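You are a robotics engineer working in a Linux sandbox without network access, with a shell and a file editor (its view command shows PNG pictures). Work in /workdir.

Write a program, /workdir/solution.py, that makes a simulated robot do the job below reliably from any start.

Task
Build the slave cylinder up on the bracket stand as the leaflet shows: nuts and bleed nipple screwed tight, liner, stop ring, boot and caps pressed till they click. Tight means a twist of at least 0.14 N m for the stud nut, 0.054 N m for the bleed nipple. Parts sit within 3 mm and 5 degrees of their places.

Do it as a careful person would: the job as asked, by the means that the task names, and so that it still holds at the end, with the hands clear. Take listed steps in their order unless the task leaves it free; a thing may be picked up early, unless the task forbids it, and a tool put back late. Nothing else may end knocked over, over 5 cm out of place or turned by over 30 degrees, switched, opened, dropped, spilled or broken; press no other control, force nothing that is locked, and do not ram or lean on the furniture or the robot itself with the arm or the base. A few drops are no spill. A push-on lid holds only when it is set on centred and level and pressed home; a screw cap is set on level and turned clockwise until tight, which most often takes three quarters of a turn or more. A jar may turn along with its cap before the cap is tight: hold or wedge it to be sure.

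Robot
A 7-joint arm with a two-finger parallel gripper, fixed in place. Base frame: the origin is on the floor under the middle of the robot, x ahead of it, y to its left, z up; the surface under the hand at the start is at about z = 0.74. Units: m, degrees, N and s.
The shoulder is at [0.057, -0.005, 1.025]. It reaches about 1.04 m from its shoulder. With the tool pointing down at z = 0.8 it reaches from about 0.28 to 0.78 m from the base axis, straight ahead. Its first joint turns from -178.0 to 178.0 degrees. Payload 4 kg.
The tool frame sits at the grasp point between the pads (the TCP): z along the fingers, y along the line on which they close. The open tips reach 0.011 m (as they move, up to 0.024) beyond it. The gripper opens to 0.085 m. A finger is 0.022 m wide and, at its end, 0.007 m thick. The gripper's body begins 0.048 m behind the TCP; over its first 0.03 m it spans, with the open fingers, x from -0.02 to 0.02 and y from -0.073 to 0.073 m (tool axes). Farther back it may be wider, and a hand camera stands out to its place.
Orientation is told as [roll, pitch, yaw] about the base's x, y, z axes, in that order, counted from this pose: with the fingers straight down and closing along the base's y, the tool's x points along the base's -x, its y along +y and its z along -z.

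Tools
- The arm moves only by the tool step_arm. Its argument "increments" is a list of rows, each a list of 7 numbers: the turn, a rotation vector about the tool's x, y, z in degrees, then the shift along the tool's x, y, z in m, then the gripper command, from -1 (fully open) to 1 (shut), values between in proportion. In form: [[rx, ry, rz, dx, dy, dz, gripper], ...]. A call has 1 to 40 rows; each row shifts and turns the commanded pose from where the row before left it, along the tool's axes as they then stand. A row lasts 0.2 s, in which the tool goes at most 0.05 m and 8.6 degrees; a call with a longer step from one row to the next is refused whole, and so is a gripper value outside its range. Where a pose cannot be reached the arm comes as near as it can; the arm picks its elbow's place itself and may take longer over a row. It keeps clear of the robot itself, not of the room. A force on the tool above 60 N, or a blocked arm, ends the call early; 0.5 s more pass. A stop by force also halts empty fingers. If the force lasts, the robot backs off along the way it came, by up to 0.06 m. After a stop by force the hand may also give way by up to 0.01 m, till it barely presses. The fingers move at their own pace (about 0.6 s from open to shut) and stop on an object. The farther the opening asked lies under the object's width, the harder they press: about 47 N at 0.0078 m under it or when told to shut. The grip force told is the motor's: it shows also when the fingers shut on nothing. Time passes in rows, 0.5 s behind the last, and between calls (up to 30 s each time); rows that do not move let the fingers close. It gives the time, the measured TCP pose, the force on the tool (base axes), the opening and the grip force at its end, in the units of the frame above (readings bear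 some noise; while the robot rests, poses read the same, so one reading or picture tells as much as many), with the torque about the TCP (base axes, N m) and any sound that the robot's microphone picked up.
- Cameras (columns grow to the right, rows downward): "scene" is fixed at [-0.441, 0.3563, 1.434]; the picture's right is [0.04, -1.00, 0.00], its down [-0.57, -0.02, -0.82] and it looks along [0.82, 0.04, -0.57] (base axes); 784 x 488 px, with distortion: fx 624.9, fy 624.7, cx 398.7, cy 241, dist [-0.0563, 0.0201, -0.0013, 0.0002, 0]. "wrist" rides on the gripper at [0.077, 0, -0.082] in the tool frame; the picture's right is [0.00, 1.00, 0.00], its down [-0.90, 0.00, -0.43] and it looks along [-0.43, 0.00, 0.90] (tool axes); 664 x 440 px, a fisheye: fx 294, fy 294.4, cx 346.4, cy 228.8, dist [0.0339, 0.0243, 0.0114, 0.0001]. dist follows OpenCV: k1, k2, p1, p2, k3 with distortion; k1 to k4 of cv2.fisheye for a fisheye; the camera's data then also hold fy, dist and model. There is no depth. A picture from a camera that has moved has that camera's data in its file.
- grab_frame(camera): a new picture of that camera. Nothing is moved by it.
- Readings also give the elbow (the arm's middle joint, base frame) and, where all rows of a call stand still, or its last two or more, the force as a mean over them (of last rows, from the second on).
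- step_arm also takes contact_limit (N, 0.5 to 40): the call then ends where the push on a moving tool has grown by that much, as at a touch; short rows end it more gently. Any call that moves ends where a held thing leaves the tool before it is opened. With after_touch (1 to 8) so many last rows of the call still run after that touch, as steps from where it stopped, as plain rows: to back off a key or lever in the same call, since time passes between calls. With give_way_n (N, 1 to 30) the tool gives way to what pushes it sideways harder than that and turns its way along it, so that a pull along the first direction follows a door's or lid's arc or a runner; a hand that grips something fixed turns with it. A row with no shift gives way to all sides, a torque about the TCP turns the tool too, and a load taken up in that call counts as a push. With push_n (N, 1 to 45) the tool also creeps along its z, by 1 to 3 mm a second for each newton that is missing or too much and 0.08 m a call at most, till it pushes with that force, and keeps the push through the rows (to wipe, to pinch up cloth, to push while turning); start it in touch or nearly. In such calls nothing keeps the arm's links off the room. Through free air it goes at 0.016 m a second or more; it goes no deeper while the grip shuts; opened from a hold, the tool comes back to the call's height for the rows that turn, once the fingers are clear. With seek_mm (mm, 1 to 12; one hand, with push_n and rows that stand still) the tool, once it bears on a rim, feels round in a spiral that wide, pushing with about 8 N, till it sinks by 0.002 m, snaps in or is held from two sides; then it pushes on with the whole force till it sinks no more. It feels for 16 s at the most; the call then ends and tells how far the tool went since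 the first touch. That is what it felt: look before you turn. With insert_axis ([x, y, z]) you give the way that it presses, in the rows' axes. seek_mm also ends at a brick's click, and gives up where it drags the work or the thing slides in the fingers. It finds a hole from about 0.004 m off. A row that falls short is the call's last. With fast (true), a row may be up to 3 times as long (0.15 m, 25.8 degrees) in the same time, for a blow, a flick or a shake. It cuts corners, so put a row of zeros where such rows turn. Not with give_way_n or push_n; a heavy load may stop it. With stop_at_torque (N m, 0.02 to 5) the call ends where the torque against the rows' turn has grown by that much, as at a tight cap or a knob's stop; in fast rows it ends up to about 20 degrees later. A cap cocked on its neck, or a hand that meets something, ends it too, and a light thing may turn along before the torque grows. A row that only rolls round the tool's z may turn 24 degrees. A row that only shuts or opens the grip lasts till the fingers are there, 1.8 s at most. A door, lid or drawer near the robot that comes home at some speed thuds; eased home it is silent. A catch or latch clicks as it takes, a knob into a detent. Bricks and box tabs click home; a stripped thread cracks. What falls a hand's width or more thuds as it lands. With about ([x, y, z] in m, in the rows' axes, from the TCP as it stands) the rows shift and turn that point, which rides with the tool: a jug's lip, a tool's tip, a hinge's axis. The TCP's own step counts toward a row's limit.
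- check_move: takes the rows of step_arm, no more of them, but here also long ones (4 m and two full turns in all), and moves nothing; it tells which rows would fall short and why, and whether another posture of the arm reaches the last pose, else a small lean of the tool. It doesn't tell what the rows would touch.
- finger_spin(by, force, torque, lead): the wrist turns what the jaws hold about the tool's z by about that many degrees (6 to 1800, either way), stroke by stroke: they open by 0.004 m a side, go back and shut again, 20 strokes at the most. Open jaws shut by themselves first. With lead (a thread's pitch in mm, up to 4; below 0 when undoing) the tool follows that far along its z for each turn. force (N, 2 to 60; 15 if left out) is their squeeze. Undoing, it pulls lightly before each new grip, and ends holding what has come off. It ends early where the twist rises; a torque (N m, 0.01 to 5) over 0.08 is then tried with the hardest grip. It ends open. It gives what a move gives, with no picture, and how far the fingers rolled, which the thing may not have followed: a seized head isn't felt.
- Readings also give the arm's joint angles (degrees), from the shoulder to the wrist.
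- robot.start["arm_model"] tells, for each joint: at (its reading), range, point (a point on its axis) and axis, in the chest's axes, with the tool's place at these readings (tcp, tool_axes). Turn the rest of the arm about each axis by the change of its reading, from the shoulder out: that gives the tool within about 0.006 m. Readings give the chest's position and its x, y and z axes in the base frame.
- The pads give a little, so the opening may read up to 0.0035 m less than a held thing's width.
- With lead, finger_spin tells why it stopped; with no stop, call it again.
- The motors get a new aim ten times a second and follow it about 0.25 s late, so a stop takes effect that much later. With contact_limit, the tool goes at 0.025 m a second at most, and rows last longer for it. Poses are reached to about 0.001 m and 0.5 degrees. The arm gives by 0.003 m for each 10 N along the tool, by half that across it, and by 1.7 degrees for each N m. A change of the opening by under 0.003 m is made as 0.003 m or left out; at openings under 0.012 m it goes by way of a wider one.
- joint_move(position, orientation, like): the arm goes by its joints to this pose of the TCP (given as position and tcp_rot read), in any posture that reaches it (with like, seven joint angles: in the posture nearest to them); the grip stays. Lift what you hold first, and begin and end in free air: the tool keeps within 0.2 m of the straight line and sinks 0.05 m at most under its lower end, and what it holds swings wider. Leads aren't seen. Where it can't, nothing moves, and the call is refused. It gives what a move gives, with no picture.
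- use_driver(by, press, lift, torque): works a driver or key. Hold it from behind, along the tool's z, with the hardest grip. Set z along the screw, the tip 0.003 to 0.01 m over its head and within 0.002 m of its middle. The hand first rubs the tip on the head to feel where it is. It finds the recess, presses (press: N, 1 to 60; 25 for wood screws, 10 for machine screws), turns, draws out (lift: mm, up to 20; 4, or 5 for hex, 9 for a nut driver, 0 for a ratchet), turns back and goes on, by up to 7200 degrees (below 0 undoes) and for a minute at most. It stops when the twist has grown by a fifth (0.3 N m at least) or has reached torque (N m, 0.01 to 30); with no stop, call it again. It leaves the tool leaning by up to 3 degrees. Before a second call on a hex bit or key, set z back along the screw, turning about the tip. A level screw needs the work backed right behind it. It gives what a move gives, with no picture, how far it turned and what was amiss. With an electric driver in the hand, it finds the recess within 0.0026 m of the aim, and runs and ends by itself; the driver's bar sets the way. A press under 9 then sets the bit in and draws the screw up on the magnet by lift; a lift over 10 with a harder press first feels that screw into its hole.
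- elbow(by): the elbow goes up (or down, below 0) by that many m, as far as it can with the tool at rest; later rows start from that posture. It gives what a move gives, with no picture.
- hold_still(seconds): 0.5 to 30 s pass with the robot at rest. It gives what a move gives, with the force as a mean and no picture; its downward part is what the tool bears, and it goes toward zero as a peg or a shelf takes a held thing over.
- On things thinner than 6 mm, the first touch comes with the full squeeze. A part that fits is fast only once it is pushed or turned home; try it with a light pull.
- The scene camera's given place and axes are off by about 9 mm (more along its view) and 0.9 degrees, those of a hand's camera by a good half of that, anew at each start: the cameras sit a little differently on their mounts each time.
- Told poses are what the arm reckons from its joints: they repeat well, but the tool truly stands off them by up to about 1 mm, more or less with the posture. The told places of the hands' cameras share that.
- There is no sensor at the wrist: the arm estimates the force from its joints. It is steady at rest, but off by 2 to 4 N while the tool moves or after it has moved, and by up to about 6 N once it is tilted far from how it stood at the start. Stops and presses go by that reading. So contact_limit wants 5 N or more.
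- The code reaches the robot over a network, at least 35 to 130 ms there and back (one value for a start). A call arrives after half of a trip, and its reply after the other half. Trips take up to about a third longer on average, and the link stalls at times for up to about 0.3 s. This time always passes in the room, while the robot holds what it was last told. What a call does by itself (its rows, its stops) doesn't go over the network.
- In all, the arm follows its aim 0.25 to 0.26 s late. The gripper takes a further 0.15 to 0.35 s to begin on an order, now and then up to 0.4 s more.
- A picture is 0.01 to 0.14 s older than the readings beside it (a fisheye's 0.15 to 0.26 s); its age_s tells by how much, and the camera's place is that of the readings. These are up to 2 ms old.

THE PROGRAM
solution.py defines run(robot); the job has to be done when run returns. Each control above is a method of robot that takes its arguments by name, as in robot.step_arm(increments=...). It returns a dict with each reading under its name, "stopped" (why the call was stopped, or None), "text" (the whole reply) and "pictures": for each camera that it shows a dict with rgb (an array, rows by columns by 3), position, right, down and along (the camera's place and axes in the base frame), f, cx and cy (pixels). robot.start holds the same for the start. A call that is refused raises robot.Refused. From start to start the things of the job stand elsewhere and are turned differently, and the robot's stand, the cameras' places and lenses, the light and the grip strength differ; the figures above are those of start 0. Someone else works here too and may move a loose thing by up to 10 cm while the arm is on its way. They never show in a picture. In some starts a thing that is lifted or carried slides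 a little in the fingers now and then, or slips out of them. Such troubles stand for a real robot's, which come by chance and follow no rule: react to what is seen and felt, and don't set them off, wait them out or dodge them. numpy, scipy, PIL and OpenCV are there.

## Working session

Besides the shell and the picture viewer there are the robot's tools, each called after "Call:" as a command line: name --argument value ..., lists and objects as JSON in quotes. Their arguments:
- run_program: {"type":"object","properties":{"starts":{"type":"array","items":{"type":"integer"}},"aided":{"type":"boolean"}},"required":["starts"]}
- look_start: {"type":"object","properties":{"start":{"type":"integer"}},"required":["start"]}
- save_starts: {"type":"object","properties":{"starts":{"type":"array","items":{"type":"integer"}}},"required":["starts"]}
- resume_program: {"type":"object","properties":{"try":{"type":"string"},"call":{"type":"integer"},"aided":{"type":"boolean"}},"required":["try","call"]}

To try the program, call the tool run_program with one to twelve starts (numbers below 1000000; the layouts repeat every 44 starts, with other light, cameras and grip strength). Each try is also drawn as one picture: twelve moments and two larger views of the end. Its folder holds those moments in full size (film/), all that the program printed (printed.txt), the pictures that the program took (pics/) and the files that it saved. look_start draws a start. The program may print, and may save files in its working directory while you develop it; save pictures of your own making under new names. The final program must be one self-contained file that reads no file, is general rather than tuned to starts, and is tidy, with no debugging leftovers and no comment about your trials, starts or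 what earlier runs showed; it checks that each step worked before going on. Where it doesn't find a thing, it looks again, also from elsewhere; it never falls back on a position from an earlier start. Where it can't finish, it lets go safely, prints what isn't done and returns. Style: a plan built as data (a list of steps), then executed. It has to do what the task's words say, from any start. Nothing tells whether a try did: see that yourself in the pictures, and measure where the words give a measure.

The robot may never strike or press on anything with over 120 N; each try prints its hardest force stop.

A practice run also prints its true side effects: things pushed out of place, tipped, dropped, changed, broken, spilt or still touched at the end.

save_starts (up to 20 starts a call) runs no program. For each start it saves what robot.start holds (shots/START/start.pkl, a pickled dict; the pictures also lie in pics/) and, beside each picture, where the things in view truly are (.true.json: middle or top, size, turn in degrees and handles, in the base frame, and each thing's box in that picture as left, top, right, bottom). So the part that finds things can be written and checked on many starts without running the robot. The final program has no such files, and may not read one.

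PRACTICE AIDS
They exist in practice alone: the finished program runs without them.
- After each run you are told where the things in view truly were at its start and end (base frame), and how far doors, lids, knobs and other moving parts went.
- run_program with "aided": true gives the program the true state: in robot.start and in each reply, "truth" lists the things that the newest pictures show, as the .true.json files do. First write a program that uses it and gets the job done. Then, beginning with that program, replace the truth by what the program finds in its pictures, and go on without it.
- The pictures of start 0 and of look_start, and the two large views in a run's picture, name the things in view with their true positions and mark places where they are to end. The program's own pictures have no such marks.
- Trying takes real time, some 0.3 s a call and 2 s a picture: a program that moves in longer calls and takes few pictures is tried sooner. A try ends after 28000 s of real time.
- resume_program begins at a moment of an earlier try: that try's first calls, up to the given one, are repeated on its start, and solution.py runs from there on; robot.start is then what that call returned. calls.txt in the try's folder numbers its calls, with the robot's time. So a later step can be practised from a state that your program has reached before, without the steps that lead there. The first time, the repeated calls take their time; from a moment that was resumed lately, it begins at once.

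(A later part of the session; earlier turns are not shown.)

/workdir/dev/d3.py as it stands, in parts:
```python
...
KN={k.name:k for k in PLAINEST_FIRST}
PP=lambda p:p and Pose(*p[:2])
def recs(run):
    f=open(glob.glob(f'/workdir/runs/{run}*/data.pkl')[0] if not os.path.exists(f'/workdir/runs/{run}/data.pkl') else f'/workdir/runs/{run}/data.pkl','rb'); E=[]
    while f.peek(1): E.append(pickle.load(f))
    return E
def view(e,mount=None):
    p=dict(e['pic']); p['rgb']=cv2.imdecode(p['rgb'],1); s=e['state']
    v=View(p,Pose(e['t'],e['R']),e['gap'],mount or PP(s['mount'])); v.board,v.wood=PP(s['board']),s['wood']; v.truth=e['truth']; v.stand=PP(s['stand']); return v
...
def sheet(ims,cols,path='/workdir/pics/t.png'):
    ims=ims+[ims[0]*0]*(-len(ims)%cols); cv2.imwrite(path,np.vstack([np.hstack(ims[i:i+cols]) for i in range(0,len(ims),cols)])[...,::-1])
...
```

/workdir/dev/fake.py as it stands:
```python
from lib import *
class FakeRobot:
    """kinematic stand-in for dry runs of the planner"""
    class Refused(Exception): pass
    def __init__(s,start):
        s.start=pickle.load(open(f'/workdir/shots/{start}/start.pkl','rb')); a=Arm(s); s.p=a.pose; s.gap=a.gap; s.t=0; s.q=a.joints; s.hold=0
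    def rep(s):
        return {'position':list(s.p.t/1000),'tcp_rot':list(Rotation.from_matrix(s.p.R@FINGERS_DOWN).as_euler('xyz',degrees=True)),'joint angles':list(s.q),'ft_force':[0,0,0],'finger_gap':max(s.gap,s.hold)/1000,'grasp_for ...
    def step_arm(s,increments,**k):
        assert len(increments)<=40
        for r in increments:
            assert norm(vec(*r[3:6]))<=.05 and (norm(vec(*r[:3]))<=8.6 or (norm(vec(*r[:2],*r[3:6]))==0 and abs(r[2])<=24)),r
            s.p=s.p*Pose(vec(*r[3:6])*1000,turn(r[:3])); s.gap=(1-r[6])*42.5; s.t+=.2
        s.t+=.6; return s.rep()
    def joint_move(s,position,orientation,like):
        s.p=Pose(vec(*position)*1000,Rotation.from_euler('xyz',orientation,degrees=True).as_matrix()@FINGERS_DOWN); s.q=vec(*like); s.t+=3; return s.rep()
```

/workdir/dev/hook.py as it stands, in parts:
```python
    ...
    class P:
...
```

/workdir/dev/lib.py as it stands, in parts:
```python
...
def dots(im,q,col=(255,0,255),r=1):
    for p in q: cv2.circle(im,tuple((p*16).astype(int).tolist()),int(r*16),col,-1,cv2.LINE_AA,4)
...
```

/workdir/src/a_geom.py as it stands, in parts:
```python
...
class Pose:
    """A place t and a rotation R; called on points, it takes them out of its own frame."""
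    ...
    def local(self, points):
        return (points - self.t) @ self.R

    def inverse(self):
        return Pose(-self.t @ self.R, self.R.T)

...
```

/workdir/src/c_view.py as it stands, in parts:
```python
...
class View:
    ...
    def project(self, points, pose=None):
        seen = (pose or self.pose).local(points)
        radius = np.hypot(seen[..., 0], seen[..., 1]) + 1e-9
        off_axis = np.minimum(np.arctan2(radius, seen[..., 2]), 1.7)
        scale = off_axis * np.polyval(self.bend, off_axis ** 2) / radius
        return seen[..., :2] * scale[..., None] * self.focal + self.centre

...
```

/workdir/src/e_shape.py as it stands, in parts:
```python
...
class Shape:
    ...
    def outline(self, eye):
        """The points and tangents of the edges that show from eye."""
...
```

```bash
cd /workdir && cat src/f_room.py src/e_shape.py; cat dev/hook.py dev/G dev/L dev/f.sh; ls; ls runs* tries* 2>/dev/null | tail -20
```

```text
# ---------------------------------------------------------------- room for the hand

def prism(frame, x, y, top, radius=0., half_x=0., half_y=0., slope=0.):
    """An upright obstacle with a rounded box for its plan; with slope, its top rises from the table along y."""
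    return (*frame((x, y, top)), *unit(frame.x[:2]), radius, half_x, half_y, slope)


def slab(frame, x0, x1, y0, y1, top):
    return prism(frame, (x0 + x1) / 2, (y0 + y1) / 2, top, 0, (x1 - x0) / 2, (y1 - y0) / 2)


def distances(points, prisms):
    """How far each point lies beside and above each prism."""
    x, y, top, cos, sin, radius, half_x, half_y, slope = np.asarray(prisms, np.float32).T[:, :, None]
    px, py, pz = np.asarray(points, np.float32).reshape(-1, 3).T
    along, across = (px - x) * cos + (py - y) * sin, (py - y) * cos - (px - x) * sin
    a, b = abs(along) - half_x, abs(across) - half_y
    beside = np.hypot(np.maximum(a, 0), np.maximum(b, 0)) + np.minimum(np.maximum(a, b), 0) - radius
    above = pz - top
    if slope.any():
        on_slope = (pz - BOARD_LEVEL + BOARD_THICKNESS - slope * (across + half_y)) / np.hypot(1, slope)
        above = np.where(slope > 0, np.maximum(above, on_slope), above)
    return beside, above


@functools.lru_cache(60)
def hand_balls(gap):
    """Points on the hand's faces, and the margin that each needs for the spaces between them."""
    points, margins = [], []
    for number, block in enumerate(hand_blocks(gap)):
        spacing, margin = (3.5, 0) if number in (0, 1, 4, 5) else (7, 1) if number < 9 else (14, 6)
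        cube = block.reshape(2, 2, 2, 3)
        counts = [math.ceil(norm(np.diff(cube, axis=k)).max() / spacing) + 1 for k in range(3)]
        shares = np.stack(np.meshgrid(*(np.linspace(0, 1, n) for n in counts)), -1).reshape(-1, 3)
        shares = shares[((shares == 0) | (shares == 1)).any(1)]
        points.append(np.einsum('na,nb,nc,abcd->nd', *(np.c_[1 - s, s] for s in shares.T), cube))
        margins.append(np.full(len(shares), margin))
    return np.vstack(points), np.concatenate(margins)


def nearness(tool, gap, prisms, load, reach):
    """For the hand's points and the prisms within reach of them: how far each point is beside and above each prism.

    load is what the hand holds, as points in the tool frame.
    """
    points, margins = hand_balls(round(gap))
    if load is not None:
        points, margins = np.vstack([points, load]), np.r_[margins, np.ones(len(load))]
    points, prisms = tool(points), np.asarray(prisms)
    for low, high in ((-np.inf, 20), (20, 125), (125, np.inf)):
        near = points[:, 2] - margins < BOARD_LEVEL + high + reach
        if near.any():
            middle = points[near].mean(0)
            around = distances(middle, prisms)[0][:, 0] < norm(points[near] - middle).max() + margins.max() + reach
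            group = prisms[around & (prisms[:, 2] > BOARD_LEVEL + low) & (prisms[:, 2] <= BOARD_LEVEL + high)]
            if len(group):
                yield np.array(distances(points[near], group)) - margins[near]


def clearance(tool, gap, prisms, load=None, enough=25.):
    """The least distance of the hand from the prisms."""
    return min([enough] + [pair.max(0).min() for pair in nearness(tool, gap, prisms, load, enough)])


def lift_needed(tool, gap, prisms, load=None, margin=.9):
    """How far the hand has to go up to clear the prisms by this margin."""
    return max([0] + [((margin - above) * (beside < margin)).max() for beside, above in nearness(tool, gap, prisms, load, margin)])


def between(start, end, share):
    spin = Rotation.from_matrix(end.R @ start.R.T).as_rotvec(degrees=True)
    return start.nudged(share * np.r_[end.t - start.t, spin])


def raised(pose, height):
    """The pose lifted to at least this height, and drawn toward or away from the shoulder to stay in reach."""
    lifted = pose + Z * max(0, height - pose.t[2])
    outward = unit((pose.t - WRIST_TO_TCP * pose.z - SHOULDER) * (1, 1, 0))
    for shift in (0, -15, 15, -30, 30, -50, 50, -75, 75, -110, 110):
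        if posture(lifted + outward * shift) is not None:
            return lifted + outward * shift
    return None


def board_prisms(board):
    """The bench, the wall beside it, the board and the holders on it, and the spanner."""
    return [slab(board, -900, 900, -900, 900, -BOARD_THICKNESS), slab(board, 660, 900, -900, 900, 900),
            slab(board, *BOARD, 0),
            *(prism(board, x, 35, 7.7, 0, 4.5, 29) for x in (-333, -277)), prism(board, -305, 35, 7.7, 0, 28, 10),
            *(prism(board, x, y, 7.7, 6) for x in (-315, -265) for y in (-65, -120)),
            prism(board, -185, -80, 25, 24), prism(board, -240, -180, 25, 18), prism(board, -240, -180, 121, 10, 35),
            prism(board, 219, -110, 10, 11), prism(board, 219, 43, 12, 7.5), prism(board, 355, 45, 15, 11)]


def stand_prisms(stand):
    """The stand with its bracket, bolt heads and studs."""
    return [slab(stand, *STAND_BASE, STAND_BASE_TOP), prism(stand, *BIG_BORE, 51),
            prism(stand, 52, -3, BRACKET_TOP, 54, 39), prism(stand, -77, 20, 74, 14), prism(stand, -2, 50, 74, 14),
            *(prism(stand, SMALL_BORE[0] + x, SMALL_BORE[1], STUD_TOP, 4) for x in STUDS)]


def locate_leaflet(views, board):
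    """The prism of the leaflet, which leans back from a foot line behind the board."""
    box, pixel = (-560, 620, 90, 300), 3
    table, white, shown = board(grid(box, pixel) - Z * BOARD_THICKNESS), 0, 0
    for view in views:
        colours, seen = plan_view(view, view.tones, table)
        white, shown = white + seen * ((colours[..., 1] > .15) & (colours[..., 1] + colours[..., 2] > .1)), shown + seen
    sheet = cv2.morphologyEx((white > .6 * shown).astype(np.uint8), cv2.MORPH_CLOSE, np.ones((5, 9)))
    count, labels, stats, _ = cv2.connectedComponentsWithStats(sheet)
    if count < 2:
        return slab(board, -560, 620, 300, 500, 240)
    sheet = labels == 1 + stats[1:, cv2.CC_STAT_AREA].argmax()
    columns = np.flatnonzero(sheet.any(0))
    front = np.c_[columns, sheet.argmax(0)[columns]] * pixel + box[::2]
    best = None
    for yaw in np.arange(-30, 30.1, .5):
        along, across = (front @ turn(Z * yaw)[:2, :2]).T
        foot = np.percentile(across, 5)
        on_line = abs(across - foot) < 4
        if best is None or on_line.sum() > best[0]:
            best = on_line.sum(), yaw, foot, along[across < foot + 25]
    _, yaw, foot, along = best
    return prism(board * Pose(R=turn(Z * yaw)), (along.min() + along.max()) / 2, foot + 97, 240, 0, np.ptp(along) / 2 + 12, 100, 1.5)
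# ---------------------------------------------------------------- shapes of the parts

def polygon(corners, spacing=2.):
    corners = vec(*corners)
    return joined([line(a, b, max(1, round(norm(b - a) / spacing))) for a, b in zip(corners, np.roll(corners, -1, 0))])


def hexagon(width, foot, top):
    """The edges of a hexagonal prism with flats toward y."""
    corners = [heading(a) * width / math.sqrt(3) for a in range(0, 360, 60)]
    return joined([polygon(corners + Z * level) for level in (foot, top)]
                  + [line(c + Z * foot, c + Z * top, round((top - foot) / 2)) for c in corners])


def flange(level):
    """The outline of the two-bolt flange with its holes."""
    rounds = [circle(Z * level, 25.3, 90)[0]] + [circle(vec(x, 0, level), 11.5, 30)[0] for x in STUDS]
    hull = cv2.convexHull(np.vstack(rounds)[:, :2].astype(np.float32))[:, 0]
    return joined([polygon([(x, y, level) for x, y in hull])] + [circle(vec(x, 0, level), 4.6, 14) for x in STUDS])


def helix(radius, heights):
    """A wire that rises by the given heights, a turn to each."""
    turns = np.arange(0, len(heights) - 1, 1 / 30)
    a = 2 * np.pi * turns
    points = np.c_[radius * np.cos(a), radius * np.sin(a), np.interp(turns, range(len(heights)), heights)]
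    return points, unit(np.gradient(points, axis=0))


class Shape:
    """A body whose section (radius, height above its foot) is turned about z, with further edge lines.

    Its frame lies on the axis at half its height. Core is a stretch (radius, from, to) that hides
    what is behind it without showing edges; wire is the radius of the lines, where they are wires.
    """

    def __init__(self, height, section=(), lines=None, core=None, wire=0.):
        self.height, self.wire = height, wire
        middle = vec(0, height / 2)
        self.lines = (lines[0] - Z * height / 2, lines[1]) if lines else (np.zeros((0, 3)),) * 2
        corners = vec(*section).reshape(-1, 2) - middle
        self.radius = max([*corners[:, 0], *norm(self.lines[0][:, :2])]) + wire
        solid = np.zeros((round(height * 4) + 9, round(self.radius * 4) + 9), np.uint8)
        for outline in [corners] * bool(section) + ([vec((0, core[1]), core[:2], core[::2], (0, core[2])) - middle] if core else []):
            cv2.fillPoly(solid, [(4 * (outline + middle + (0, 1))).round().astype(np.int32)], 1)
        self.solid = cv2.erode(solid, np.ones((3, 3))) > 0
        along = unit(np.roll(corners, -1, 0) - corners)
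        normals = along[:, ::-1] * (1, -1)
        rims, sides = [np.zeros((0, 7))], [np.zeros((0, 4))]
        for k, (corner, following) in enumerate(zip(corners, np.roll(corners, -1, 0))):
            if corner[0] > 0:
                count = max(14, round(corner[0] * 3))
                rims.append([(*corner, a, *normals[k - 1], *normals[k]) for a in np.arange(count) * 2 * np.pi / count])
            count = round(abs(following[1] - corner[1]) / 1.8)
            if normals[k, 0] > 0 and count:
                sides.append([(*point, *normals[k]) for point in line(corner, following, count)[0]])
        self.rims, self.sides = np.vstack(rims).T, np.vstack(sides).T
        r, h, a = self.rims[:3]
        self.hull = np.vstack([np.c_[r * np.cos(a), r * np.sin(a), h], self.lines[0] * (1 + wire / self.radius), -Z * height / 2])

    def outline(self, eye):
        """The points and tangents of the edges that show from eye."""
        distance, toward = norm(eye[:2]) + 1e-6, math.atan2(eye[1], eye[0])
        r, h, a, r1, h1, r2, h2 = self.rims
        out, up = distance * np.cos(a - toward) - r, eye[2] - h
        first, second = r1 * out + h1 * up > 0, r2 * out + h2 * up > 0
        shown = (first != second) | (first & (r1 * r2 + h1 * h2 < .75))
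        r, h, a = r[shown], h[shown], a[shown]
        edges = [(np.c_[r * np.cos(a), r * np.sin(a), h], np.c_[-np.sin(a), np.cos(a), 0 * a])]
        r, h, out, up = self.sides
        cosine = (r - up * (eye[2] - h) / out) / distance
        r, h, out, up, cosine = (column[abs(cosine) < 1] for column in (r, h, out, up, cosine))
        for a in (toward + np.arccos(cosine), toward - np.arccos(cosine)):
            edges.append((np.c_[r * np.cos(a), r * np.sin(a), h], np.c_[-up * np.cos(a), -up * np.sin(a), out]))
        points, tangents = self.lines
        aside = self.wire * unit(np.cross(tangents, eye - points))
        edges += [(points + aside, tangents), (points - aside, tangents)][:1 + bool(self.wire)]
        points, tangents = joined(edges)
        shown = ~self.hides(points, eye, np.geomspace(.8, 1.5 * self.radius + self.height / 2, 14))
        return points[shown], tangents[shown]

    def hides(self, points, eye, distances):
        """Which points have the body in their line of sight, at any of these distances from them."""
        way = points[:, None] + unit(eye - points)[:, None] * distances[:, None]
        rows = np.clip(4 * way[..., 2] + 2 * self.height + 4.5, 0, len(self.solid) - 1).astype(int)
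        columns = np.minimum(4 * norm(way[..., :2]) + .5, self.solid.shape[1] - 1).astype(int)
        return self.solid[rows, columns].any(1)



# ---- dev hook: records pictures and a log
import pickle as _pk, time as _tm, traceback as _tb, copy as _cp
np.set_printoptions(suppress=True,linewidth=200,precision=1)
_TAG=['']; _C=[None]; _N=[0]; _PIC=[0]
_TRUE={'gasket':'flange gasket','liner':'steel liner','barrel':'cylinder barrel','washer':'thick washer','nut':'stud nut','spring':'return spring','cup seal':'cup seal','piston':'cylinder piston','stop ring':'brass stop ring','bleed nipple':'bleed nipple','red cap':'red dust cap','rod':'clutch rod','boot':'rubber boot','blue tip':'blue rod tip'}
def _log(*a):
    with open('log.txt','a') as f: print('%4d %6.0f'%(_N[0],_C[0].arm.reply['t'] if _C[0] else 0),*a,file=f)
def _tip(c):
    a=c.arm; return 'tip %s tilt %.0f gap %.1f sq %.0f F %s %s %s'%(c.stand.local(a.pose((0,0,tip_reach(a.gap)))) if c.stand else '',tilt(a.pose),a.gap,a.squeeze,a.force,(a.stopped or '')[12:40],'')
def _truth(c,kind):
    return ['%s %s %s'%(c.stand.local(vec(*t['centre'])*1000),t['tilt'],t['yaw']) for t in (getattr(c,'truth',None) or []) if t['name']==_TRUE[kind.name]]
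_init=Cell.__init__
def _init2(self,robot,plan):
    class P:
        Refused=robot.Refused; start=robot.start
        def __getattr__(s,n):
            f=getattr(robot,n)
            def g(**k):
                _N[0]+=1
                try: r=f(**k)
                except robot.Refused as e: _log('   ! refused',n,e); _N[0]-=1; raise
                if n!='grab_frame' and (r.get('heard') or (r.get('stopped') and 'changed by as much' not in r['stopped'])): _log('   !',n,r.get('stopped'),r.get('heard'))
                return r
            return g
    _init(self,P(),plan); _C[0]=self
Cell.__init__=_init2
_look=Cell.look
def _look2(self):
    r=self.arm.robot.grab_frame(camera='wrist'); p=dict(r['pictures']['wrist'])
    self.arm.picture=lambda: r['pictures']['wrist']
    v=_look(self); p['rgb']=cv2.imencode('.png',p['rgb'])[1]
    st=dict(mount=(self.mount.t,self.mount.R),wood=self.wood,board=self.board and (self.board.t,self.board.R),stand=self.stand and (self.stand.t,self.stand.R),parts=[(q.kind.name,q.seen and (q.seen.pose.t,q.seen.pose.R,q.seen.attitude),q.fitted) for q in self.parts],hold=self.held and (self.held.kind.name,self.hold.t,self.hold.R))
    with open('data.pkl','ab') as f: _pk.dump(dict(name=_TAG[0],pic=p,t=self.arm.pose.t,R=self.arm.pose.R,gap=self.arm.gap,truth=r.get('truth'),q=self.arm.joints,time=self.arm.reply['t'],state=st,call=_N[0]),f)
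    self.truth=r.get('truth'); _PIC[0]+=1
    return v
Cell.look=_look2
def _save(c):
    pp=lambda p:p and (p.t,p.R)
    _pk.dump(dict(mount=pp(c.mount),board=pp(c.board),stand=pp(c.stand),leaflet=c.leaflet,wood=c.wood,aim=pp(c.arm.aim),opening=c.arm.opening,parts=[(q.seen and (pp(q.seen.pose),q.seen.attitude),q.fitted) for q in c.parts]),open('state%04d.pkl'%_N[0],'wb'))
def _restore(robot,path):
    d=_pk.load(open(path,'rb')); P=lambda p:p and Pose(*p); c=Fitter(robot,PLAN); _N[0]=int(path[-8:-4])
    c.mount,c.board,c.stand,c.leaflet,c.wood,c.arm.aim,c.arm.opening=P(d['mount']),P(d['board']),P(d['stand']),d['leaflet'],d['wood'],P(d['aim']),d['opening']
    for q,(s,seat) in zip(c.parts,d['parts']): q.seen,q.fitted=s and Sighting(P(s[0]),s[1]),seat
    return c
def _wrap(name,info=None):
    f=getattr(Fitter,name)
    def g(self,*a,**k):
        part=a[0] if a and hasattr(a[0],'kind') else None; old=_TAG[0]
        if part: _TAG[0]=f'{name} {part.kind.name}'
        t0=_tm.process_time()
        try: r=f(self,*a,**k)
        except Trouble as e:
            if not getattr(e,'told',0): _log('TROUBLE',_TAG[0],e,'|',_tip(self),'pic',_PIC[0]-1,_truth(self,part.kind) if part and self.stand else ''); e.told=1
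            raise
        finally: _TAG[0]=old
        if name not in('locate','bring','check') and (name!='has_slid' or r): _log(name,part.kind.name if part else '',info(self,r,*a) if info else _tip(self),'cpu %.0f'%(_tm.process_time()-t0),'pic',_PIC[0]-1)
        if name in('fit','survey'): _save(self)
        return r
    g.__name__=name; setattr(Fitter,name,g)
def _near(c,part,p):
    T=[t for t in (getattr(c,'truth',None) or []) if t['name']==_TRUE[part.kind.name]]
    if not T: return None,''
    t=min(T,key=lambda t:norm(vec(*t['centre'])*1000-p)); return vec(*t['centre'])*1000-p,t['tilt']
def _seen(c,r,part,*a):
    s=part.seen
    return '%s %s %s tilt %.0f q %.2f lead %.0f err %s %s'%(r,s.attitude,c.stand.local(s.pose.t),angle(s.pose.z,Z),s.quality,s.lead,*_near(c,part,s.pose.t)) if s else 'none'
def _inhand(c):
    if not c.held: return ''
    exp=c.arm.pose*c.hold.inverse(); d,t=_near(c,c.held,exp.t)
    if d is None: return 'INHAND ?'
    d=d-exp.R@{'gasket':vec(0,0,0),'barrel':vec(2,3,0)}.get(c.held.kind.name,Z*0)
    return 'INHAND %s tilt %s/%.0f%s'%(d@c.arm.pose.R,t,angle(exp.z,Z),' SLID' if norm(d)>2.8 or abs(t-angle(exp.z,Z))>4 else '')
def _gr(c,g,part,grip,goal):
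    return 'skew%d '%grip.skew+'cost %.1f tilt %.0f->%.0f open %.0f drop %.1f'%(g.cost,tilt(part.seen.pose*g.hold),tilt(g.release*g.hold),g.opening,g.release.t[2]-goal.poses[0].t[2]) if g else None
for _n,_i in dict(survey=lambda *a:'',find=_seen,inspect=_seen,grasp_for=_gr,take=None,set_in=None,set_down=None,press=None,screw=None,sink=None,check=lambda *a:'',fit=lambda *a:'',free_hand=None,find_stand=lambda c,*a:c.board.local(c.stand.t),lay_anew=lambda *a:'',locate=lambda *a:'',bring=lambda *a:'',
    straighten=lambda c,r,p:r,has_slid=lambda c,r,v:'%s %s'%(r,_inhand(c)),bear_down=None,height_over_seat=lambda c,r,p,s:'dz %d q %.2f true %s %s'%(*r,*_near(c,p,c.seat(p).t)),push=lambda c,r,*a:'%s short %.1f F %s'%(c.arm.clicked,r,c.arm.force),
    work_in=lambda c,r,*a:'short %.1f '%r+_tip(c),lower=lambda c,r,*a:'short %.1f '%r+_tip(c),take_bearings=lambda c,r,p,v:'%s stand %s match %.2f seat %s %s'%(r,c.board.local(c.stand.t),match([v],c.mounted_edges,c.stand),c.stand.local(c.seat(p).t)-p.step.seat.t,_inhand(c))).items():
    if hasattr(Fitter,_n): _wrap(_n,_i)
SEEN,SUNK=Fitter.check,Fitter.sink
for _s in PLAN: _s.finish=[functools.partial(getattr(Fitter,x.func.__name__),**x.keywords) if hasattr(x,'func') else getattr(Fitter,x.__name__) for x in _s.finish]
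def _part(f,kind): return [p for p in f.parts if p.kind is kind][0]
#!/bin/bash
# G run pattern [n] [skip] [width]: log lines from the first match of pattern
grep -v -E "^ *[0-9]+ +[0-9]+ (fit|take|work_in|bear_down|set_down|lay_anew|free_hand|press|sink) " /workdir/runs/$1/log.txt | sed -E 's/^ *([0-9]+) +[0-9]+ /\1 /; s/ +/ /g; s/cpu [0-9]+ //; s/ow [0-9]+: the force on the tool/STOP/; s/\[ /[/g; s/ \]/]/g; s/take_bearings/tb/; s/height_over_seat/hos/; s/ pic / p/; s/ stand \[[^]]*\] match/ m/' | grep -m1 -A$(( ${3:-20} + ${4:-0} )) -E "$2" | tail -n +$(( ${4:-0} + 1 )) | cut -c1-${5:-150}
#!/bin/bash
# L run [n] : tail of the log
for r in ${1//,/ }; do echo "== $r"; grep -v -E "^ *[0-9]+ +[0-9]+ (fit|take|work_in) " /workdir/runs/$r/log.txt | sed -E 's/ +/ /g; s/cpu [0-9]+ //' | cut -c1-${3:-170} | tail -${2:-12}; done
f () 
{ 
    awk -v a=$2 -v b=$3 '$1>=a && $1<=b' runs/$1/log.txt | sed -E 's/ +/ /g; s/cpu [0-9]+ //; s/ow [0-9]+: the force on the tool/STOP/' | cut -c1-150;
    echo
}
dev
pics
runs
shots
show_truth.py
solution.py
src
start0
039_start6
040_start6
041_start6
042_start3
042_start4
042_start8
042_start9
043_start4
044_start0
044_start12
044_start13
044_start15
044_start17
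044_start2
044_start22
044_start26
044_start38
044_start7
044_start8
044_start9
```

```bash
cd /workdir && echo 13; dev/G 044_start13 "inspect cup seal" 30; echo; echo 22; dev/G 044_start22 "inspect cup seal" 32
```

```text
13
248 inspect cup seal True standing [457.5 44.8 -6.3] tilt 180 q 0.67 lead 47 err [0.4 -0.6 0.2] 180 p41
248 grasp_for cup seal None p41
248 grasp_for cup seal None p41
248 grasp_for cup seal skew0 cost 8.2 tilt 20->70 open 36 drop 1.9 p41
254 lower short 0.0 tip [461.4 44. -4.6] tilt 20 gap 35.6 sq 0 F [-0.2 0.3 0.7] p42
258 ! refused joint_move it found no way there; nothing moved
261 lower short 0.0 tip [151.8 -176. 12.3] tilt 70 gap 21.2 sq 5 F [-0.1 2.8 -1.1] p42
274 inspect cup seal True lying [151.4 -176.6 12.8] tilt 90 q 0.29 lead 38 err [1.2 -0.2 0.1] 90 p45
274 grasp_for cup seal None p45
274 grasp_for cup seal skew0 cost 8.1 tilt 22->70 open 36 drop 0.6 p45
279 lower short 0.0 tip [151.3 -180.8 10.4] tilt 22 gap 36.4 sq 0 F [1.3 0.4 0.] p46
285 lower short 0.0 tip [150.2 -172. 12.2] tilt 70 gap 21.2 sq 5 F [-0.6 2.1 -0.9] p46
291 inspect cup seal True standing [151.1 -176.4 5.7] tilt 180 q 0.53 lead 39 err [1. -0.4 0.2] 180 p47
291 grasp_for cup seal None p47
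291 grasp_for cup seal None p47
291 grasp_for cup seal skew0 cost 8.2 tilt 20->70 open 36 drop 1.9 p47
296 lower short 0.0 tip [154.1 -175.8 7.2] tilt 20 gap 36.4 sq 0 F [-0.5 -0.6 -0.5] p48
300 ! refused joint_move it found no way there; nothing moved
300 ! refused joint_move it found no way there; nothing moved
301 ! refused joint_move it found no way there; nothing moved
302 ! refused joint_move it found no way there; nothing moved
301 TROUBLE lay_anew cup seal a pose is out of reach | tip [73.3 -385.1 24.6] tilt 35 gap 21.2 sq 6 F [-0.1 -0.8 -0.5] p48 
310 inspect cup seal False standing [81.7 -374.3 5.9] tilt 0 q 0.00 lead 0 err [-8.3 6.7 -12.] 180 p50
319 find cup seal None lying [180.5 -269.2 0.8] tilt 90 q -0.01 lead 26 err [-113.2 105.8 -6.9] 180 p53
325 inspect cup seal False lying [180.5 -269.2 0.8] tilt 90 q -0.01 lead 26 err [-113.2 105.8 -6.9] 180 p55
334 find cup seal None lying [101.2 -275.1 0.8] tilt 90 q 0.20 lead 49 err [-107.5 26.4 -6.9] 180 p58
340 inspect cup seal False lying [101.2 -275.1 0.8] tilt 90 q 0.20 lead 49 err [-107.5 26.4 -6.9] 180 p60
349 find cup seal None lying [72.5 -275.8 0.8] tilt 90 q 0.04 lead 10 err [-106.8 -2.3 -6.9] 180 p63
356 inspect cup seal False lying [72.5 -275.8 0.8] tilt 90 q 0.04 lead 10 err [-106.8 -2.3 -6.9] 180 p65
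366 find cup seal None lying [29.3 -275. 0.8] tilt 90 q 0.19 lead 45 err [-107.7 -45.5 -6.9] 180 p68
366 TROUBLE locate cup seal the cup seal is not to be made out | tip [78.6 -262.3 140.4] tilt 0 gap 84.8 sq 0 F [0.9 -1.5 0.] p68 ['[75. -382.6 -6.1] 

22
296 inspect cup seal True lying [339.5 106.7 0.2] tilt 90 q 0.61 lead 25 err [-0.6 0.2 0.1] 90 p39
296 grasp_for cup seal skew0 cost 11.5 tilt 10->90 open 36 drop 41.0 p39
302 lower short 0.0 tip [340.8 114.7 -4.3] tilt 10 gap 36.3 sq 0 F [1.6 0. 0.] p40
306 ! refused joint_move it found no way there; nothing moved
309 tb cup seal True m 0.40 seat [-0. -0.2 0.] INHAND [1.2 -0.4 -2.1] tilt 0/0 p41
311 lower short 0.0 tip [81.4 -2.9 111.5] tilt 90 gap 20.8 sq 5 F [3.8 -0.2 -0.7] p41
313 set_in cup seal tip [81. -2.6 128.] tilt 90 gap 30.1 sq 0 F [3.6 0. -2.2] p41
317 lower short 0.0 tip [85.9 -2.9 95.] tilt 0 gap 0.0 sq 38 F [1.1 -0.7 0.3] p41
318 push False short -0.6 F [0.7 -2.9 -0.3] p41
322 inspect piston True standing [411.1 66.7 12.7] tilt 0 q 0.69 lead 24 err [-0.3 0.6 0.2] 0 p42
322 grasp_for piston skew0 cost 2.0 tilt 10->10 open 37 drop 19.9 p42
328 lower short 0.0 tip [411.4 66.2 16.7] tilt 10 gap 37.2 sq 0 F [-0.1 -1. -0.3] p43
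334 tb piston True m 0.42 seat [0.1 -0.2 0.] INHAND [0.5 -0. -0.3] tilt 0/0 p44
338 lower short 4.6 tip [83.8 -3.9 106.9] tilt 10 gap 24.8 sq 42 F [-1.4 0.2 -1.3] STOP p44
341 set_in piston tip [82. -5.6 119.1] tilt 9 gap 30.7 sq 0 F [1.5 0.4 -0.2] p44
344 lower short 8.5 tip [84. -4.1 103.9] tilt 0 gap 0.0 sq 40 F [0.3 0.1 -0.6] STOP p44
353 push False short 2.2 F [0.1 -1.1 -0.4] p44
353 TROUBLE sink piston the piston sticks in the bore | tip [86.7 -4.7 132.8] tilt 0 gap 0.0 sq 40 F [0.1 -1.1 -0.4] p44 ['[84.4 -4.2 134.5] 0 71.0']
357 lower short 0.0 tip [85. -3. 102.8] tilt 0 gap 45.9 sq 0 F [-0.4 -0.6 1.3] p44
362 lower short 0.0 tip [85.6 -3.4 102.5] tilt 0 gap 46.8 sq 0 F [1.7 1.2 1.] p44
364 straighten piston True p44
367 lower short 7.1 tip [85.5 -3.7 102.7] tilt 0 gap 0.0 sq 40 F [-0.6 -1.5 1.1] STOP p44
375 push False short 2.4 F [0.3 1. -0.1] p44
375 TROUBLE sink piston the piston sticks in the bore | tip [86. -3.4 133.4] tilt 0 gap 0.0 sq 40 F [0.3 1. -0.1] p44 ['[84.4 -4.2 134.5] 0 71.0']
380 lower short 0.0 tip [85.8 -3.5 102.3] tilt 0 gap 46.8 sq 0 F [1.2 0.1 -0.6] p44
385 lower short 0.0 tip [85.7 -3.4 102.7] tilt 0 gap 46.8 sq 0 F [1.3 -0.2 1.4] p44
387 straighten piston True p44
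390 lower short 7.0 tip [85.7 -3.3 102.6] tilt 0 gap 0.0 sq 35 F [1.9 -2.4 0.4] STOP p44
397 push False short 3.2 F [1.3 -0.8 -1.1] p44
397 TROUBLE sink piston the piston sticks in the bore | tip [86. -4.3 133.8] tilt 0 gap 0.0 sq 35 F [1.3 -0.8 -1.1] p44 ['[84.4 -4.2 134.5] 0 71.0']
402 lower short 0.0 tip [85.9 -3.3 102.6] tilt 0 gap 46.5 sq 0 F [-0.2 0.6 0.6] p44
407 lower short 0.0 tip [85.5 -3.6 102.4] tilt 0 gap 46.8 sq 0 F [-0.9 -1.8 -0.3] p44
409 straighten piston True p44
```

```bash
cd /workdir && echo 8; dev/G 044_start8 "inspect bleed" 10; echo; echo 7; dev/G 044_start7 "inspect red" 16;  echo; echo 15; dev/G 044_start15 "inspect blue" 16
```

```text
8
334 inspect bleed nipple True lying [439.3 -104. -5.2] tilt 90 q 0.40 lead 62 err [0.8 0.7 -0.6] 90 p51
334 grasp_for bleed nipple None p51
334 grasp_for bleed nipple None p51
334 grasp_for bleed nipple None p51
334 grasp_for bleed nipple None p51
334 TROUBLE lay_anew bleed nipple the bleed nipple cannot be gripped where it is | tip [444.8 -109. 28.5] tilt 12 gap 85.1 sq 0 F [-1.2 -0.3 0.2] p51 
344 inspect bleed nipple True lying [439. -103.9 -5.2] tilt 90 q 0.34 lead 50 err [1. 0.5 -0.6] 90 p53
344 grasp_for bleed nipple None p53
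344 grasp_for bleed nipple None p53
344 grasp_for bleed nipple None p53
344 grasp_for bleed nipple None p53

7
454 inspect red cap False lying [398.6 101.2 -5.6] tilt 90 q 0.33 lead 8 err [-0. 1.9 -0.1] 88 p67
506 TROUBLE find red cap the red cap is not to be seen | tip [391.1 8.3 139.8] tilt 0 gap 85.1 sq 0 F [-1.7 -1.8 2.5] p84 ['[397.2 102.5 -5.7] 88 137.
526 find red cap None lying [398.4 100.8 -5.6] tilt 90 q 0.60 lead 11 err [0.4 2.1 -0.1] 88 p90
541 inspect red cap True lying [398.5 101.5 -5.6] tilt 90 q 0.28 lead 10 err [-0.1 1.6 -0.1] 88 p94
541 grasp_for red cap None p94
541 grasp_for red cap None p94
541 grasp_for red cap None p94
541 grasp_for red cap None p94
541 grasp_for red cap None p94
541 grasp_for red cap None p94
541 TROUBLE lay_anew red cap the red cap cannot be gripped where it is | tip [393.2 96.4 28.4] tilt 12 gap 85.1 sq 0 F [-1.6 -0.1 1.9] p94 ['[397.2 10
559 inspect red cap False lying [399.1 101.4 -5.6] tilt 90 q 0.28 lead 6 err [-0.5 2.1 -0.1] 88 p98
611 TROUBLE find red cap the red cap is not to be seen | tip [390.9 8.2 139.6] tilt 0 gap 85.1 sq 0 F [-0.8 0.3 0.5] p115 ['[397.2 102.5 -5.7] 88 137.
631 find red cap None lying [398.7 101.4 -5.6] tilt 90 q 0.56 lead 16 err [-0.2 1.8 -0.1] 88 p121
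642 inspect red cap True lying [398.6 101.5 -5.6] tilt 90 q 0.35 lead 17 err [-0.3 1.7 -0.1] 88 p124
642 grasp_for red cap None p124
642 grasp_for red cap None p124

15
783 inspect blue tip True leaning [460.3 66.7 -3.2] tilt 136 q 0.74 lead 35 err [0.5 1.1 0.3] 134 p98
783 grasp_for blue tip skew0 cost 12.2 tilt 56->80 open 28 drop 0.0 p98
790 lower short 4.4 tip [467.7 67.6 4.5] tilt 55 gap 27.6 sq 0 F [-0.3 -0.1 0.7] STOP p99
790 TROUBLE take blue tip something is in the way of the blue tip | tip [467.7 67.6 4.5] tilt 55 gap 27.6 sq 0 F [-0.3 -0.1 0.7] STOP p99 ['[459.9 67.
800 inspect blue tip True leaning [460.4 67.4 -1.8] tilt 136 q 0.72 lead 44 err [-0.1 0.5 -1.] 134 p101
800 grasp_for blue tip skew0 cost 11.3 tilt 56->80 open 28 drop 0.0 p101
807 lower short 6.6 tip [465.5 68.1 5.7] tilt 56 gap 27.3 sq 0 F [-0.4 0.5 2.3] STOP p102
807 TROUBLE take blue tip something is in the way of the blue tip | tip [465.5 68.1 5.7] tilt 56 gap 27.3 sq 0 F [-0.4 0.5 2.3] STOP p102 ['[459.9 67.
817 inspect blue tip False lying [468. 69.3 -4.] tilt 90 q 0.49 lead 1 err [-6.9 4.5 1.2] 134 p104
826 find blue tip None lying [154.3 54.5 8.] tilt 90 q 0.49 lead 5 err [228.3 -203.6 -10.8] 134 p107
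833 inspect blue tip False lying [153.2 54.9 8.] tilt 90 q 0.34 lead 2 err [228.9 -204.7 -10.8] 134 p109
845 find blue tip None lying [152.1 -64.2 8.] tilt 90 q 0.15 lead 18 err [312.7 -120. -10.8] 134 p112
852 inspect blue tip True lying [153. -63.7 8.] tilt 90 q 0.21 lead 31 err [311.7 -119.8 -10.8] 134 p114
852 grasp_for blue tip None p114
852 grasp_for blue tip None p114
852 grasp_for blue tip None p114
852 grasp_for blue tip None p114
```

```bash
cd /workdir && cat dev/d3.py dev/t_plan.py | head -120; sed -n 1,200p src/c_view.py
```

```text
from lib import *
KN={k.name:k for k in PLAINEST_FIRST}
PP=lambda p:p and Pose(*p[:2])
def recs(run):
    f=open(glob.glob(f'/workdir/runs/{run}*/data.pkl')[0] if not os.path.exists(f'/workdir/runs/{run}/data.pkl') else f'/workdir/runs/{run}/data.pkl','rb'); E=[]
    while f.peek(1): E.append(pickle.load(f))
    return E
def view(e,mount=None):
    p=dict(e['pic']); p['rgb']=cv2.imdecode(p['rgb'],1); s=e['state']
    v=View(p,Pose(e['t'],e['R']),e['gap'],mount or PP(s['mount'])); v.board,v.wood=PP(s['board']),s['wood']; v.truth=e['truth']; v.stand=PP(s['stand']); return v
def over(e,k=1):
    v=view(e); im=v.rgb.clip(0,255).astype(np.uint8).copy(); im=cv2.resize(im,None,fx=k,fy=k,interpolation=cv2.INTER_CUBIC); pr=lambda P:(v.project(P)+.5)*k-.5
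    if v.stand:
        for o,p in ((stand_edges,v.stand),(board_edges,v.board)): dots(im,pr(p(o(p.local(v.pose.t))[0])),(0,255,0),.7)
    for n,s,seat in e['state']['parts']:
        if s: p=PP(s); P=p(KN[n].shape.outline(p.local(v.pose.t))[0]); dots(im,pr(P[v.sees(P)]),(255,0,255),.6)
    cv2.putText(im,e['name'],(5,15),0,.5,(255,255,0),1); return im
def sheet(ims,cols,path='/workdir/pics/t.png'):
    ims=ims+[ims[0]*0]*(-len(ims)%cols); cv2.imwrite(path,np.vstack([np.hstack(ims[i:i+cols]) for i in range(0,len(ims),cols)])[...,::-1])
def cell(e):
    s=e['state']; c=Fitter.__new__(Fitter); c.mount,c.board,c.stand,c.wood,c.load=PP(s['mount']),PP(s['board']),PP(s['stand']),s['wood'],None
    c.leaflet=slab(c.board,-560,620,300,500,240)
    c.parts=[Part(st,q and Sighting(PP(q),q[2]),[],seat) for st,(n,q,seat) in zip(PLAN,s['parts'])]
    return c
if __name__=='__main__':
    ims=[]
    for a in sys.argv[1:]:
        r,ks=a.split(':'); E=recs(r); ims+=[over(E[int(k)]) for k in ks.split(',')]
    sheet(ims,min(3 if len(ims)>4 else 2,len(ims)))
# offline planner check on true poses of all layouts (axis heading of tilted parts tried at several)
from d3 import *
from fake import FakeRobot
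def show(g,part,goal,t0):
    tool=part.seen.pose*g.hold; rel=g.release*g.hold
    return 'cost %.1f tilt %.0f->%.0f open %.0f drop %.1f %.1fs'%(g.cost,tilt(tool),tilt(rel),g.opening,g.release.t[2]-goal.poses[0].t[2],time.time()-t0)
def plan(c,part):
    out=[]
    for k in range(4):
        st=part.step; goal=Goal([c.seat(part)*spun(a) for a in st.spins],st.drop); t0=time.time(); kind=part.kind
        g=c.grasp_for(part,kind.grip,goal)
        if g: out.append(show(g,part,goal,t0)); break
        for grip,att in [(kind.grip,'standing')]+[(g,'lying') for g in [kind.grip]+kind.skew_grips]:
            goal=c.spare_places(part,att); g=c.grasp_for(part,grip,goal)
            if g: out.append('RELAY %s%s '%('skew%d '%grip.skew,att)+show(g,part,goal,t0)); part.seen=Sighting(g.release,att); break
        else: out.append('NO GRASP %.0fs'%(time.time()-t0)); break
    return ' | '.join(out)
def mkcell(s):
    c=Fitter(FakeRobot(s),PLAN); c.board=c.stand=true_board(s); c.leaflet=slab(c.board,-560,620,300,500,240); return c
def fitted_upto(c,kind):
    for p in c.parts:
        if p.kind is kind: return p
        p.seen=Sighting(c.stand*p.step.seat,'standing'); p.fitted=True
def lying(c,kind,u,v,a,level=0):
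    R=c.board.R@turn(Z*a)@turn(Y*90)@turn(Z*90); return Sighting(Pose(c.board((u,v,level-(kind.shape.hull@R[2]).min())),R),'lying')
if __name__=='__main__':
  for s,kind,u,v,lev,As in ((8,NIPPLE,439,-100,-12,(90,80,-90)),(39,NIPPLE,437,-137,-12,(90,-90)),(7,CAP,399,102,-12,(0,180,20)),(0,CAP,441,-155,-12,(90,45)),(22,SEAL,340,107,-12,(0,180)),(4,NIPPLE,350,-188,0,(0,90,180,270)),(12,PISTON,366,126,-12,(0,90,180,270)),(12,NIPPLE,-42,95,0,(0,90,180,270))):
    for a in As:
        c=mkcell(s); p=fitted_upto(c,kind); p.seen=lying(c,kind,u,v,a,lev); print(s,kind.name,a,plan(c,p))
# ---------------------------------------------------------------- pictures

class View:
    """A picture of the hand's fisheye camera; mount corrects the camera's told place."""

    def __init__(self, picture, tool, gap, mount):
        self.rgb = np.asarray(picture['rgb'], np.float32)
        self.focal, self.centre = vec(picture['f'], picture['fy']), vec(picture['cx'], picture['cy'])
        self.bend = np.r_[picture['dist'][::-1], 1]
        u, _, vt = np.linalg.svd(vec(picture['right'], picture['down'], picture['along']).T)
        self.told = Pose(vec(*picture['position']) * 1000, u @ vt)
        self.tool, self.gap = tool, gap
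        self.board, self.wood = None, 0
        self.remount(mount)

    def remount(self, mount):
        self.pose = self.told * mount
        hand = np.zeros(self.rgb.shape[:2], np.uint8)
        for block in hand_blocks(self.gap)[:-2]:
            cv2.fillConvexPoly(hand, cv2.convexHull(self.project(self.tool(block)).round().astype(np.int32)), 1)
        rows, columns = np.indices(hand.shape)
        hand[np.hypot(columns - self.centre[0], rows - self.centre[1]) > 1.15 * self.focal[0]] = 1
        hand[[0, -1]] = hand[:, [0, -1]] = 1
        self.free = cv2.dilate(hand, np.ones((5, 5))) == 0

    def project(self, points, pose=None):
        seen = (pose or self.pose).local(points)
        radius = np.hypot(seen[..., 0], seen[..., 1]) + 1e-9
        off_axis = np.minimum(np.arctan2(radius, seen[..., 2]), 1.7)
        scale = off_axis * np.polyval(self.bend, off_axis ** 2) / radius
        return seen[..., :2] * scale[..., None] * self.focal + self.centre

    def ray(self, pixels):
        flat = (pixels - self.centre) / self.focal
        radius = off_axis = norm(flat)
        for _ in range(10):
            off_axis = radius / np.polyval(self.bend, off_axis ** 2)
        seen = np.concatenate([unit(flat) * np.sin(off_axis)[..., None], np.cos(off_axis)[..., None]], -1)
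        return seen @ self.pose.R.T

    def on_level(self, pixels, height):
        ray = self.ray(pixels)
        return self.pose.t + ray * ((height - self.pose.t[2]) / np.minimum(ray[..., 2], -.05))[..., None]

    def shows(self, pixels):
        index = np.clip(pixels.round(), 0, vec(*self.free.shape[::-1]) - 1).astype(int)
        return self.free[index[..., 1], index[..., 0]]

    def sees(self, points):
        """Which of these places are in the picture and hidden neither by the hand nor by the board."""
        seen = self.shows(self.project(points))
        if self.board:
            local, eye = self.board.local(points), self.board.local(self.pose.t)
            x, y, _ = np.moveaxis(local + (eye - local) * (local[..., 2:] / (local[..., 2:] - eye[2])), -1, 0)
            seen &= (local[..., 2] > -1) | (x < BOARD[0]) | (x > BOARD[1]) | (y < BOARD[2]) | (y > BOARD[3])
        return seen

    @property
    def tones(self):
        """Redness, blueness and brightness as logarithms, counted from the colour of the board."""
        red, green, blue = np.log(cv2.GaussianBlur(self.rgb, (0, 0), .8) + 3).transpose(2, 0, 1)
        return np.dstack([red - green, blue - green, green]) - np.float32(self.wood)

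    def evidence(self):
        """For eight directions, how strongly each pixel speaks for or against an edge there, in hundredths."""
        smooth = cv2.GaussianBlur(np.sqrt(self.rgb + 12), (0, 0), .7)
        gx, gy = cv2.Sobel(smooth, -1, 1, 0), cv2.Sobel(smooth, -1, 0, 1)
        xx, yy, xy = (cv2.GaussianBlur((a * b).sum(2), (0, 0), .6) for a, b in ((gx, gx), (gy, gy), (gx, gy)))
        across, strength = np.arctan2(2 * xy, xx - yy) / 2, np.sqrt(np.hypot(xx - yy, 2 * xy))
        pixels, step = np.dstack(np.indices(xx.shape)[::-1]), np.dstack([np.cos(across), np.sin(across)])
        crest = strength >= np.maximum(self.sample(pixels + step, strength), self.sample(pixels - step, strength))
        value = crest * np.clip(np.log(strength / np.median(strength[self.free]) / 1.4 + 1e-6), 0, 1.7)
        maps = (value * (abs(wrap(np.degrees(across) - 22.5 * k, 180)) < 22) for k in range(8))
        cross = cv2.getStructuringElement(cv2.MORPH_CROSS, (3, 3))
        return np.array([np.maximum(100 * m, 85 * cv2.dilate(m, cross)) - 50 for m in maps], np.int8)

    def support(self, points, tangents, shifts=np.zeros((1, 3))):
        """The summed evidence for these edges after each of the shifts, and the number of edge points in sight."""
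        seen = self.sees(points)
        if not seen.any():
            return np.zeros(len(shifts)), 0
        points, tangents = points[seen], tangents[seen]
        pixels, middle = self.project(points), points.mean(0)
        along = self.project(points + .1 * tangents) - pixels
        direction = np.round(np.arctan2(along[:, 0], -along[:, 1]) * 8 / np.pi).astype(int) % 8
        moved = (pixels + (self.project(middle + shifts) - self.project(middle))[:, None]).round().astype(int)
        _, height, width = self.evidence.shape
        values = self.evidence.take((direction * height + moved[..., 1]) * width + moved[..., 0], mode='clip')
        return values.sum(1) / 100, len(points)

    def sample(self, pixels, image=None):
        """The picture's values at a two-dimensional array of pixel places."""
        image = self.rgb if image is None else image
        return cv2.remap(image, pixels.astype(np.float32), None, cv2.INTER_CUBIC, borderMode=cv2.BORDER_REPLICATE)

    def across(self, points, tangents, reach):
        """Colour profiles across model edges, in half pixels out to reach on both sides."""
        pixels = self.project(points)
        along = unit(self.project(points + .1 * tangents) - pixels)
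        normals = along[:, ::-1] * (1, -1)
        line = pixels[:, None] + normals[:, None] * np.arange(-reach, reach + .1, .5)[:, None]
        return pixels, normals, sum(self.sample(line + k * along[:, None]) for k in (-1, 0, 1)) / 3

    def edges(self, points, tangents, reach):
        """Finds the picture's edges near model edge points: which were found, where, and their normals."""
        pixels, normals, profiles = self.across(points, tangents, reach + 1)
        slope = norm(profiles[:, 2:] - profiles[:, :-2])
        offsets = np.arange(-reach - .5, reach + .6, .5)
        best = (slope * np.exp(-.5 * (offsets / reach) ** 2))[:, 1:-1].argmax(1) + 1
        before, peak, after = (slope[np.arange(len(best)), best + k] for k in (-1, 0, 1))
        offset = offsets[best] + .25 * (before - after) / np.minimum(before - 2 * peak + after, -1e-6)
        found = (peak >= before) & (peak >= after) & (peak > 4) & self.sees(points)
        return found, (pixels + normals * offset[:, None])[found], normals[found]


def circle(centre, radius, count=40):
    """Points and tangents of a level circle."""
    a = np.arange(count) * 2 * np.pi / count
    return centre + radius * np.c_[np.cos(a), np.sin(a), 0 * a], np.c_[-np.sin(a), np.cos(a), 0 * a]


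def line(start, end, count):
    share = (np.arange(count)[:, None] + .5) / count
    return start + share * (end - start), np.tile(unit(end - start), (count, 1))


def joined(edges):
    return tuple(np.vstack(column) for column in zip(*edges))


def slab_edges(x0, x1, y0, y1, top, foot, eye, count):
    """The outline of a flat box: the foot of the sides that face the eye, the top of the others."""
    corners = vec((x0, y0, 0), (x1, y0, 0), (x1, y1, 0), (x0, y1, 0))
    facing = (eye[1] < y0, eye[0] > x1, eye[1] > y1, eye[0] < x0)
    return [line(corners[k] + Z * level, corners[(k + 1) % 4] + Z * level, count // (1 + k % 2))
            for k, level in enumerate(np.where(facing, foot, top))]


def solve(residuals, size, scale, spread):
    """One robust Gauss-Newton step; spread is how far each unknown may be expected to move."""
    base = residuals(np.zeros(size))
    slopes = np.array([(residuals(.01 * e) - base) / .01 for e in np.eye(size)]).T
    step = np.zeros(size)
    for _ in range(10):
        weights = 1 / (1 + ((base + slopes @ step) / scale) ** 2)
        step = -np.linalg.solve(slopes.T @ (slopes * weights[:, None]) + np.diag(1 / spread ** 2),
                                slopes.T @ (weights * base))
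    return step


def fit_pose(views, outline, pose, freedom, reaches=(4, 2, 2)):
    """Moves a pose along the rows of freedom(pose) till outline(eye), in its frame, lies on the pictures' edges."""
    for reach in reaches:
        ways, matches = freedom(pose), []
        for view in views:
            points, tangents = outline(pose.local(view.pose.t))
            found, pixels, normals = view.edges(pose(points), tangents @ pose.R.T, reach)
            matches.append((view, points[found], pixels, normals))

        def residuals(step):
            moved = pose.nudged(step @ ways)
            return np.concatenate([((v.project(moved(p)) - px) * n).sum(1) for v, p, px, n in matches])

        pose = pose.nudged(solve(residuals, len(ways), reach / 5, np.full(len(ways), 3.)) @ ways)
    return pose


def match(views, outline, pose):
    """The share of the outline in view that has an edge of the pictures within a pixel."""
    hits = total = 0
    for view in views:
        points, tangents = outline(pose.local(view.pose.t))
        pixels = view.project(pose(points))
        found, edge, _ = view.edges(pose(points), tangents @ pose.R.T, 3)
        hits += (norm(edge - pixels[found]) < .9).sum()
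        total += view.shows(pixels).sum()
    return hits / max(total, 15)


def moves(*which):
    """A freedom of so many of: shifts along x, y, z (0, 1, 2) and turns about them (3, 4, 5)."""
    return lambda pose: np.eye(6)[list(which)]
```

```bash
cd /workdir/dev && cat > z.py <<'E'
# z.py run:pic[,pic] ... : zoomed crops around a part (name in env K) without overlay, with overlay
from d3 import *
def zoom(e,name,half=55,k=4,centre=None,gain=1):
    v=view(e); P=[PP(s) for n,s,_ in e['state']['parts'] if n==name and s]
    if e['state']['hold'] and e['state']['hold'][0]==name: P=[v.tool*Pose(*e['state']['hold'][1:]).inverse()]
    c=centre if centre is not None else P[0].t
    x,y=v.project(c).round().astype(int); im=np.pad((255*(v.rgb/255)**(1/gain)).clip(0,255).astype(np.uint8),((half,half),(half,half),(0,0)))[max(y,0):y+2*half,max(x,0):x+2*half]
    im=cv2.resize(im,(2*half*k,2*half*k),interpolation=cv2.INTER_CUBIC)
    if P and os.environ.get('O'):
        p=P[0]; Q=p(KN[name].shape.outline(p.local(v.pose.t))[0]); dots(im,(v.project(Q)-(x-half,y-half)+.5)*k-.5,(255,0,255),.8)
    return im
if __name__=='__main__':
    ims=[]
    for a in sys.argv[2:]:
        r,ks=a.split(':'); E=recs(r); ims+=[zoom(E[int(k)],sys.argv[1],int(os.environ.get('H',55)),3,gain=float(os.environ.get('GA',1))) for k in ks.split(',')]
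    sheet(ims,min(4,len(ims)))
E
O=1 GA=1.8 python z.py "cup seal" 044_start13:41,43,44,45,46,47 044_start22:38,39; python - <<'E'
from d3 import *
E=recs('044_start13')
for k in (43,44,45,46):
    s=[s for n,s,_ in E[k]['state']['parts'] if n=='cup seal'][0]; print(k,E[k]['name'],PP(E[k]['state']['stand']).R.T@PP(s).z)
E
```

```text
43 inspect cup seal [-0.34  0.94  0.  ]
44 inspect cup seal [-0.32  0.95  0.  ]
45 inspect cup seal [-0.31  0.95 -0.  ]
46 take cup seal [ 0.34 -0.94 -0.  ]
```

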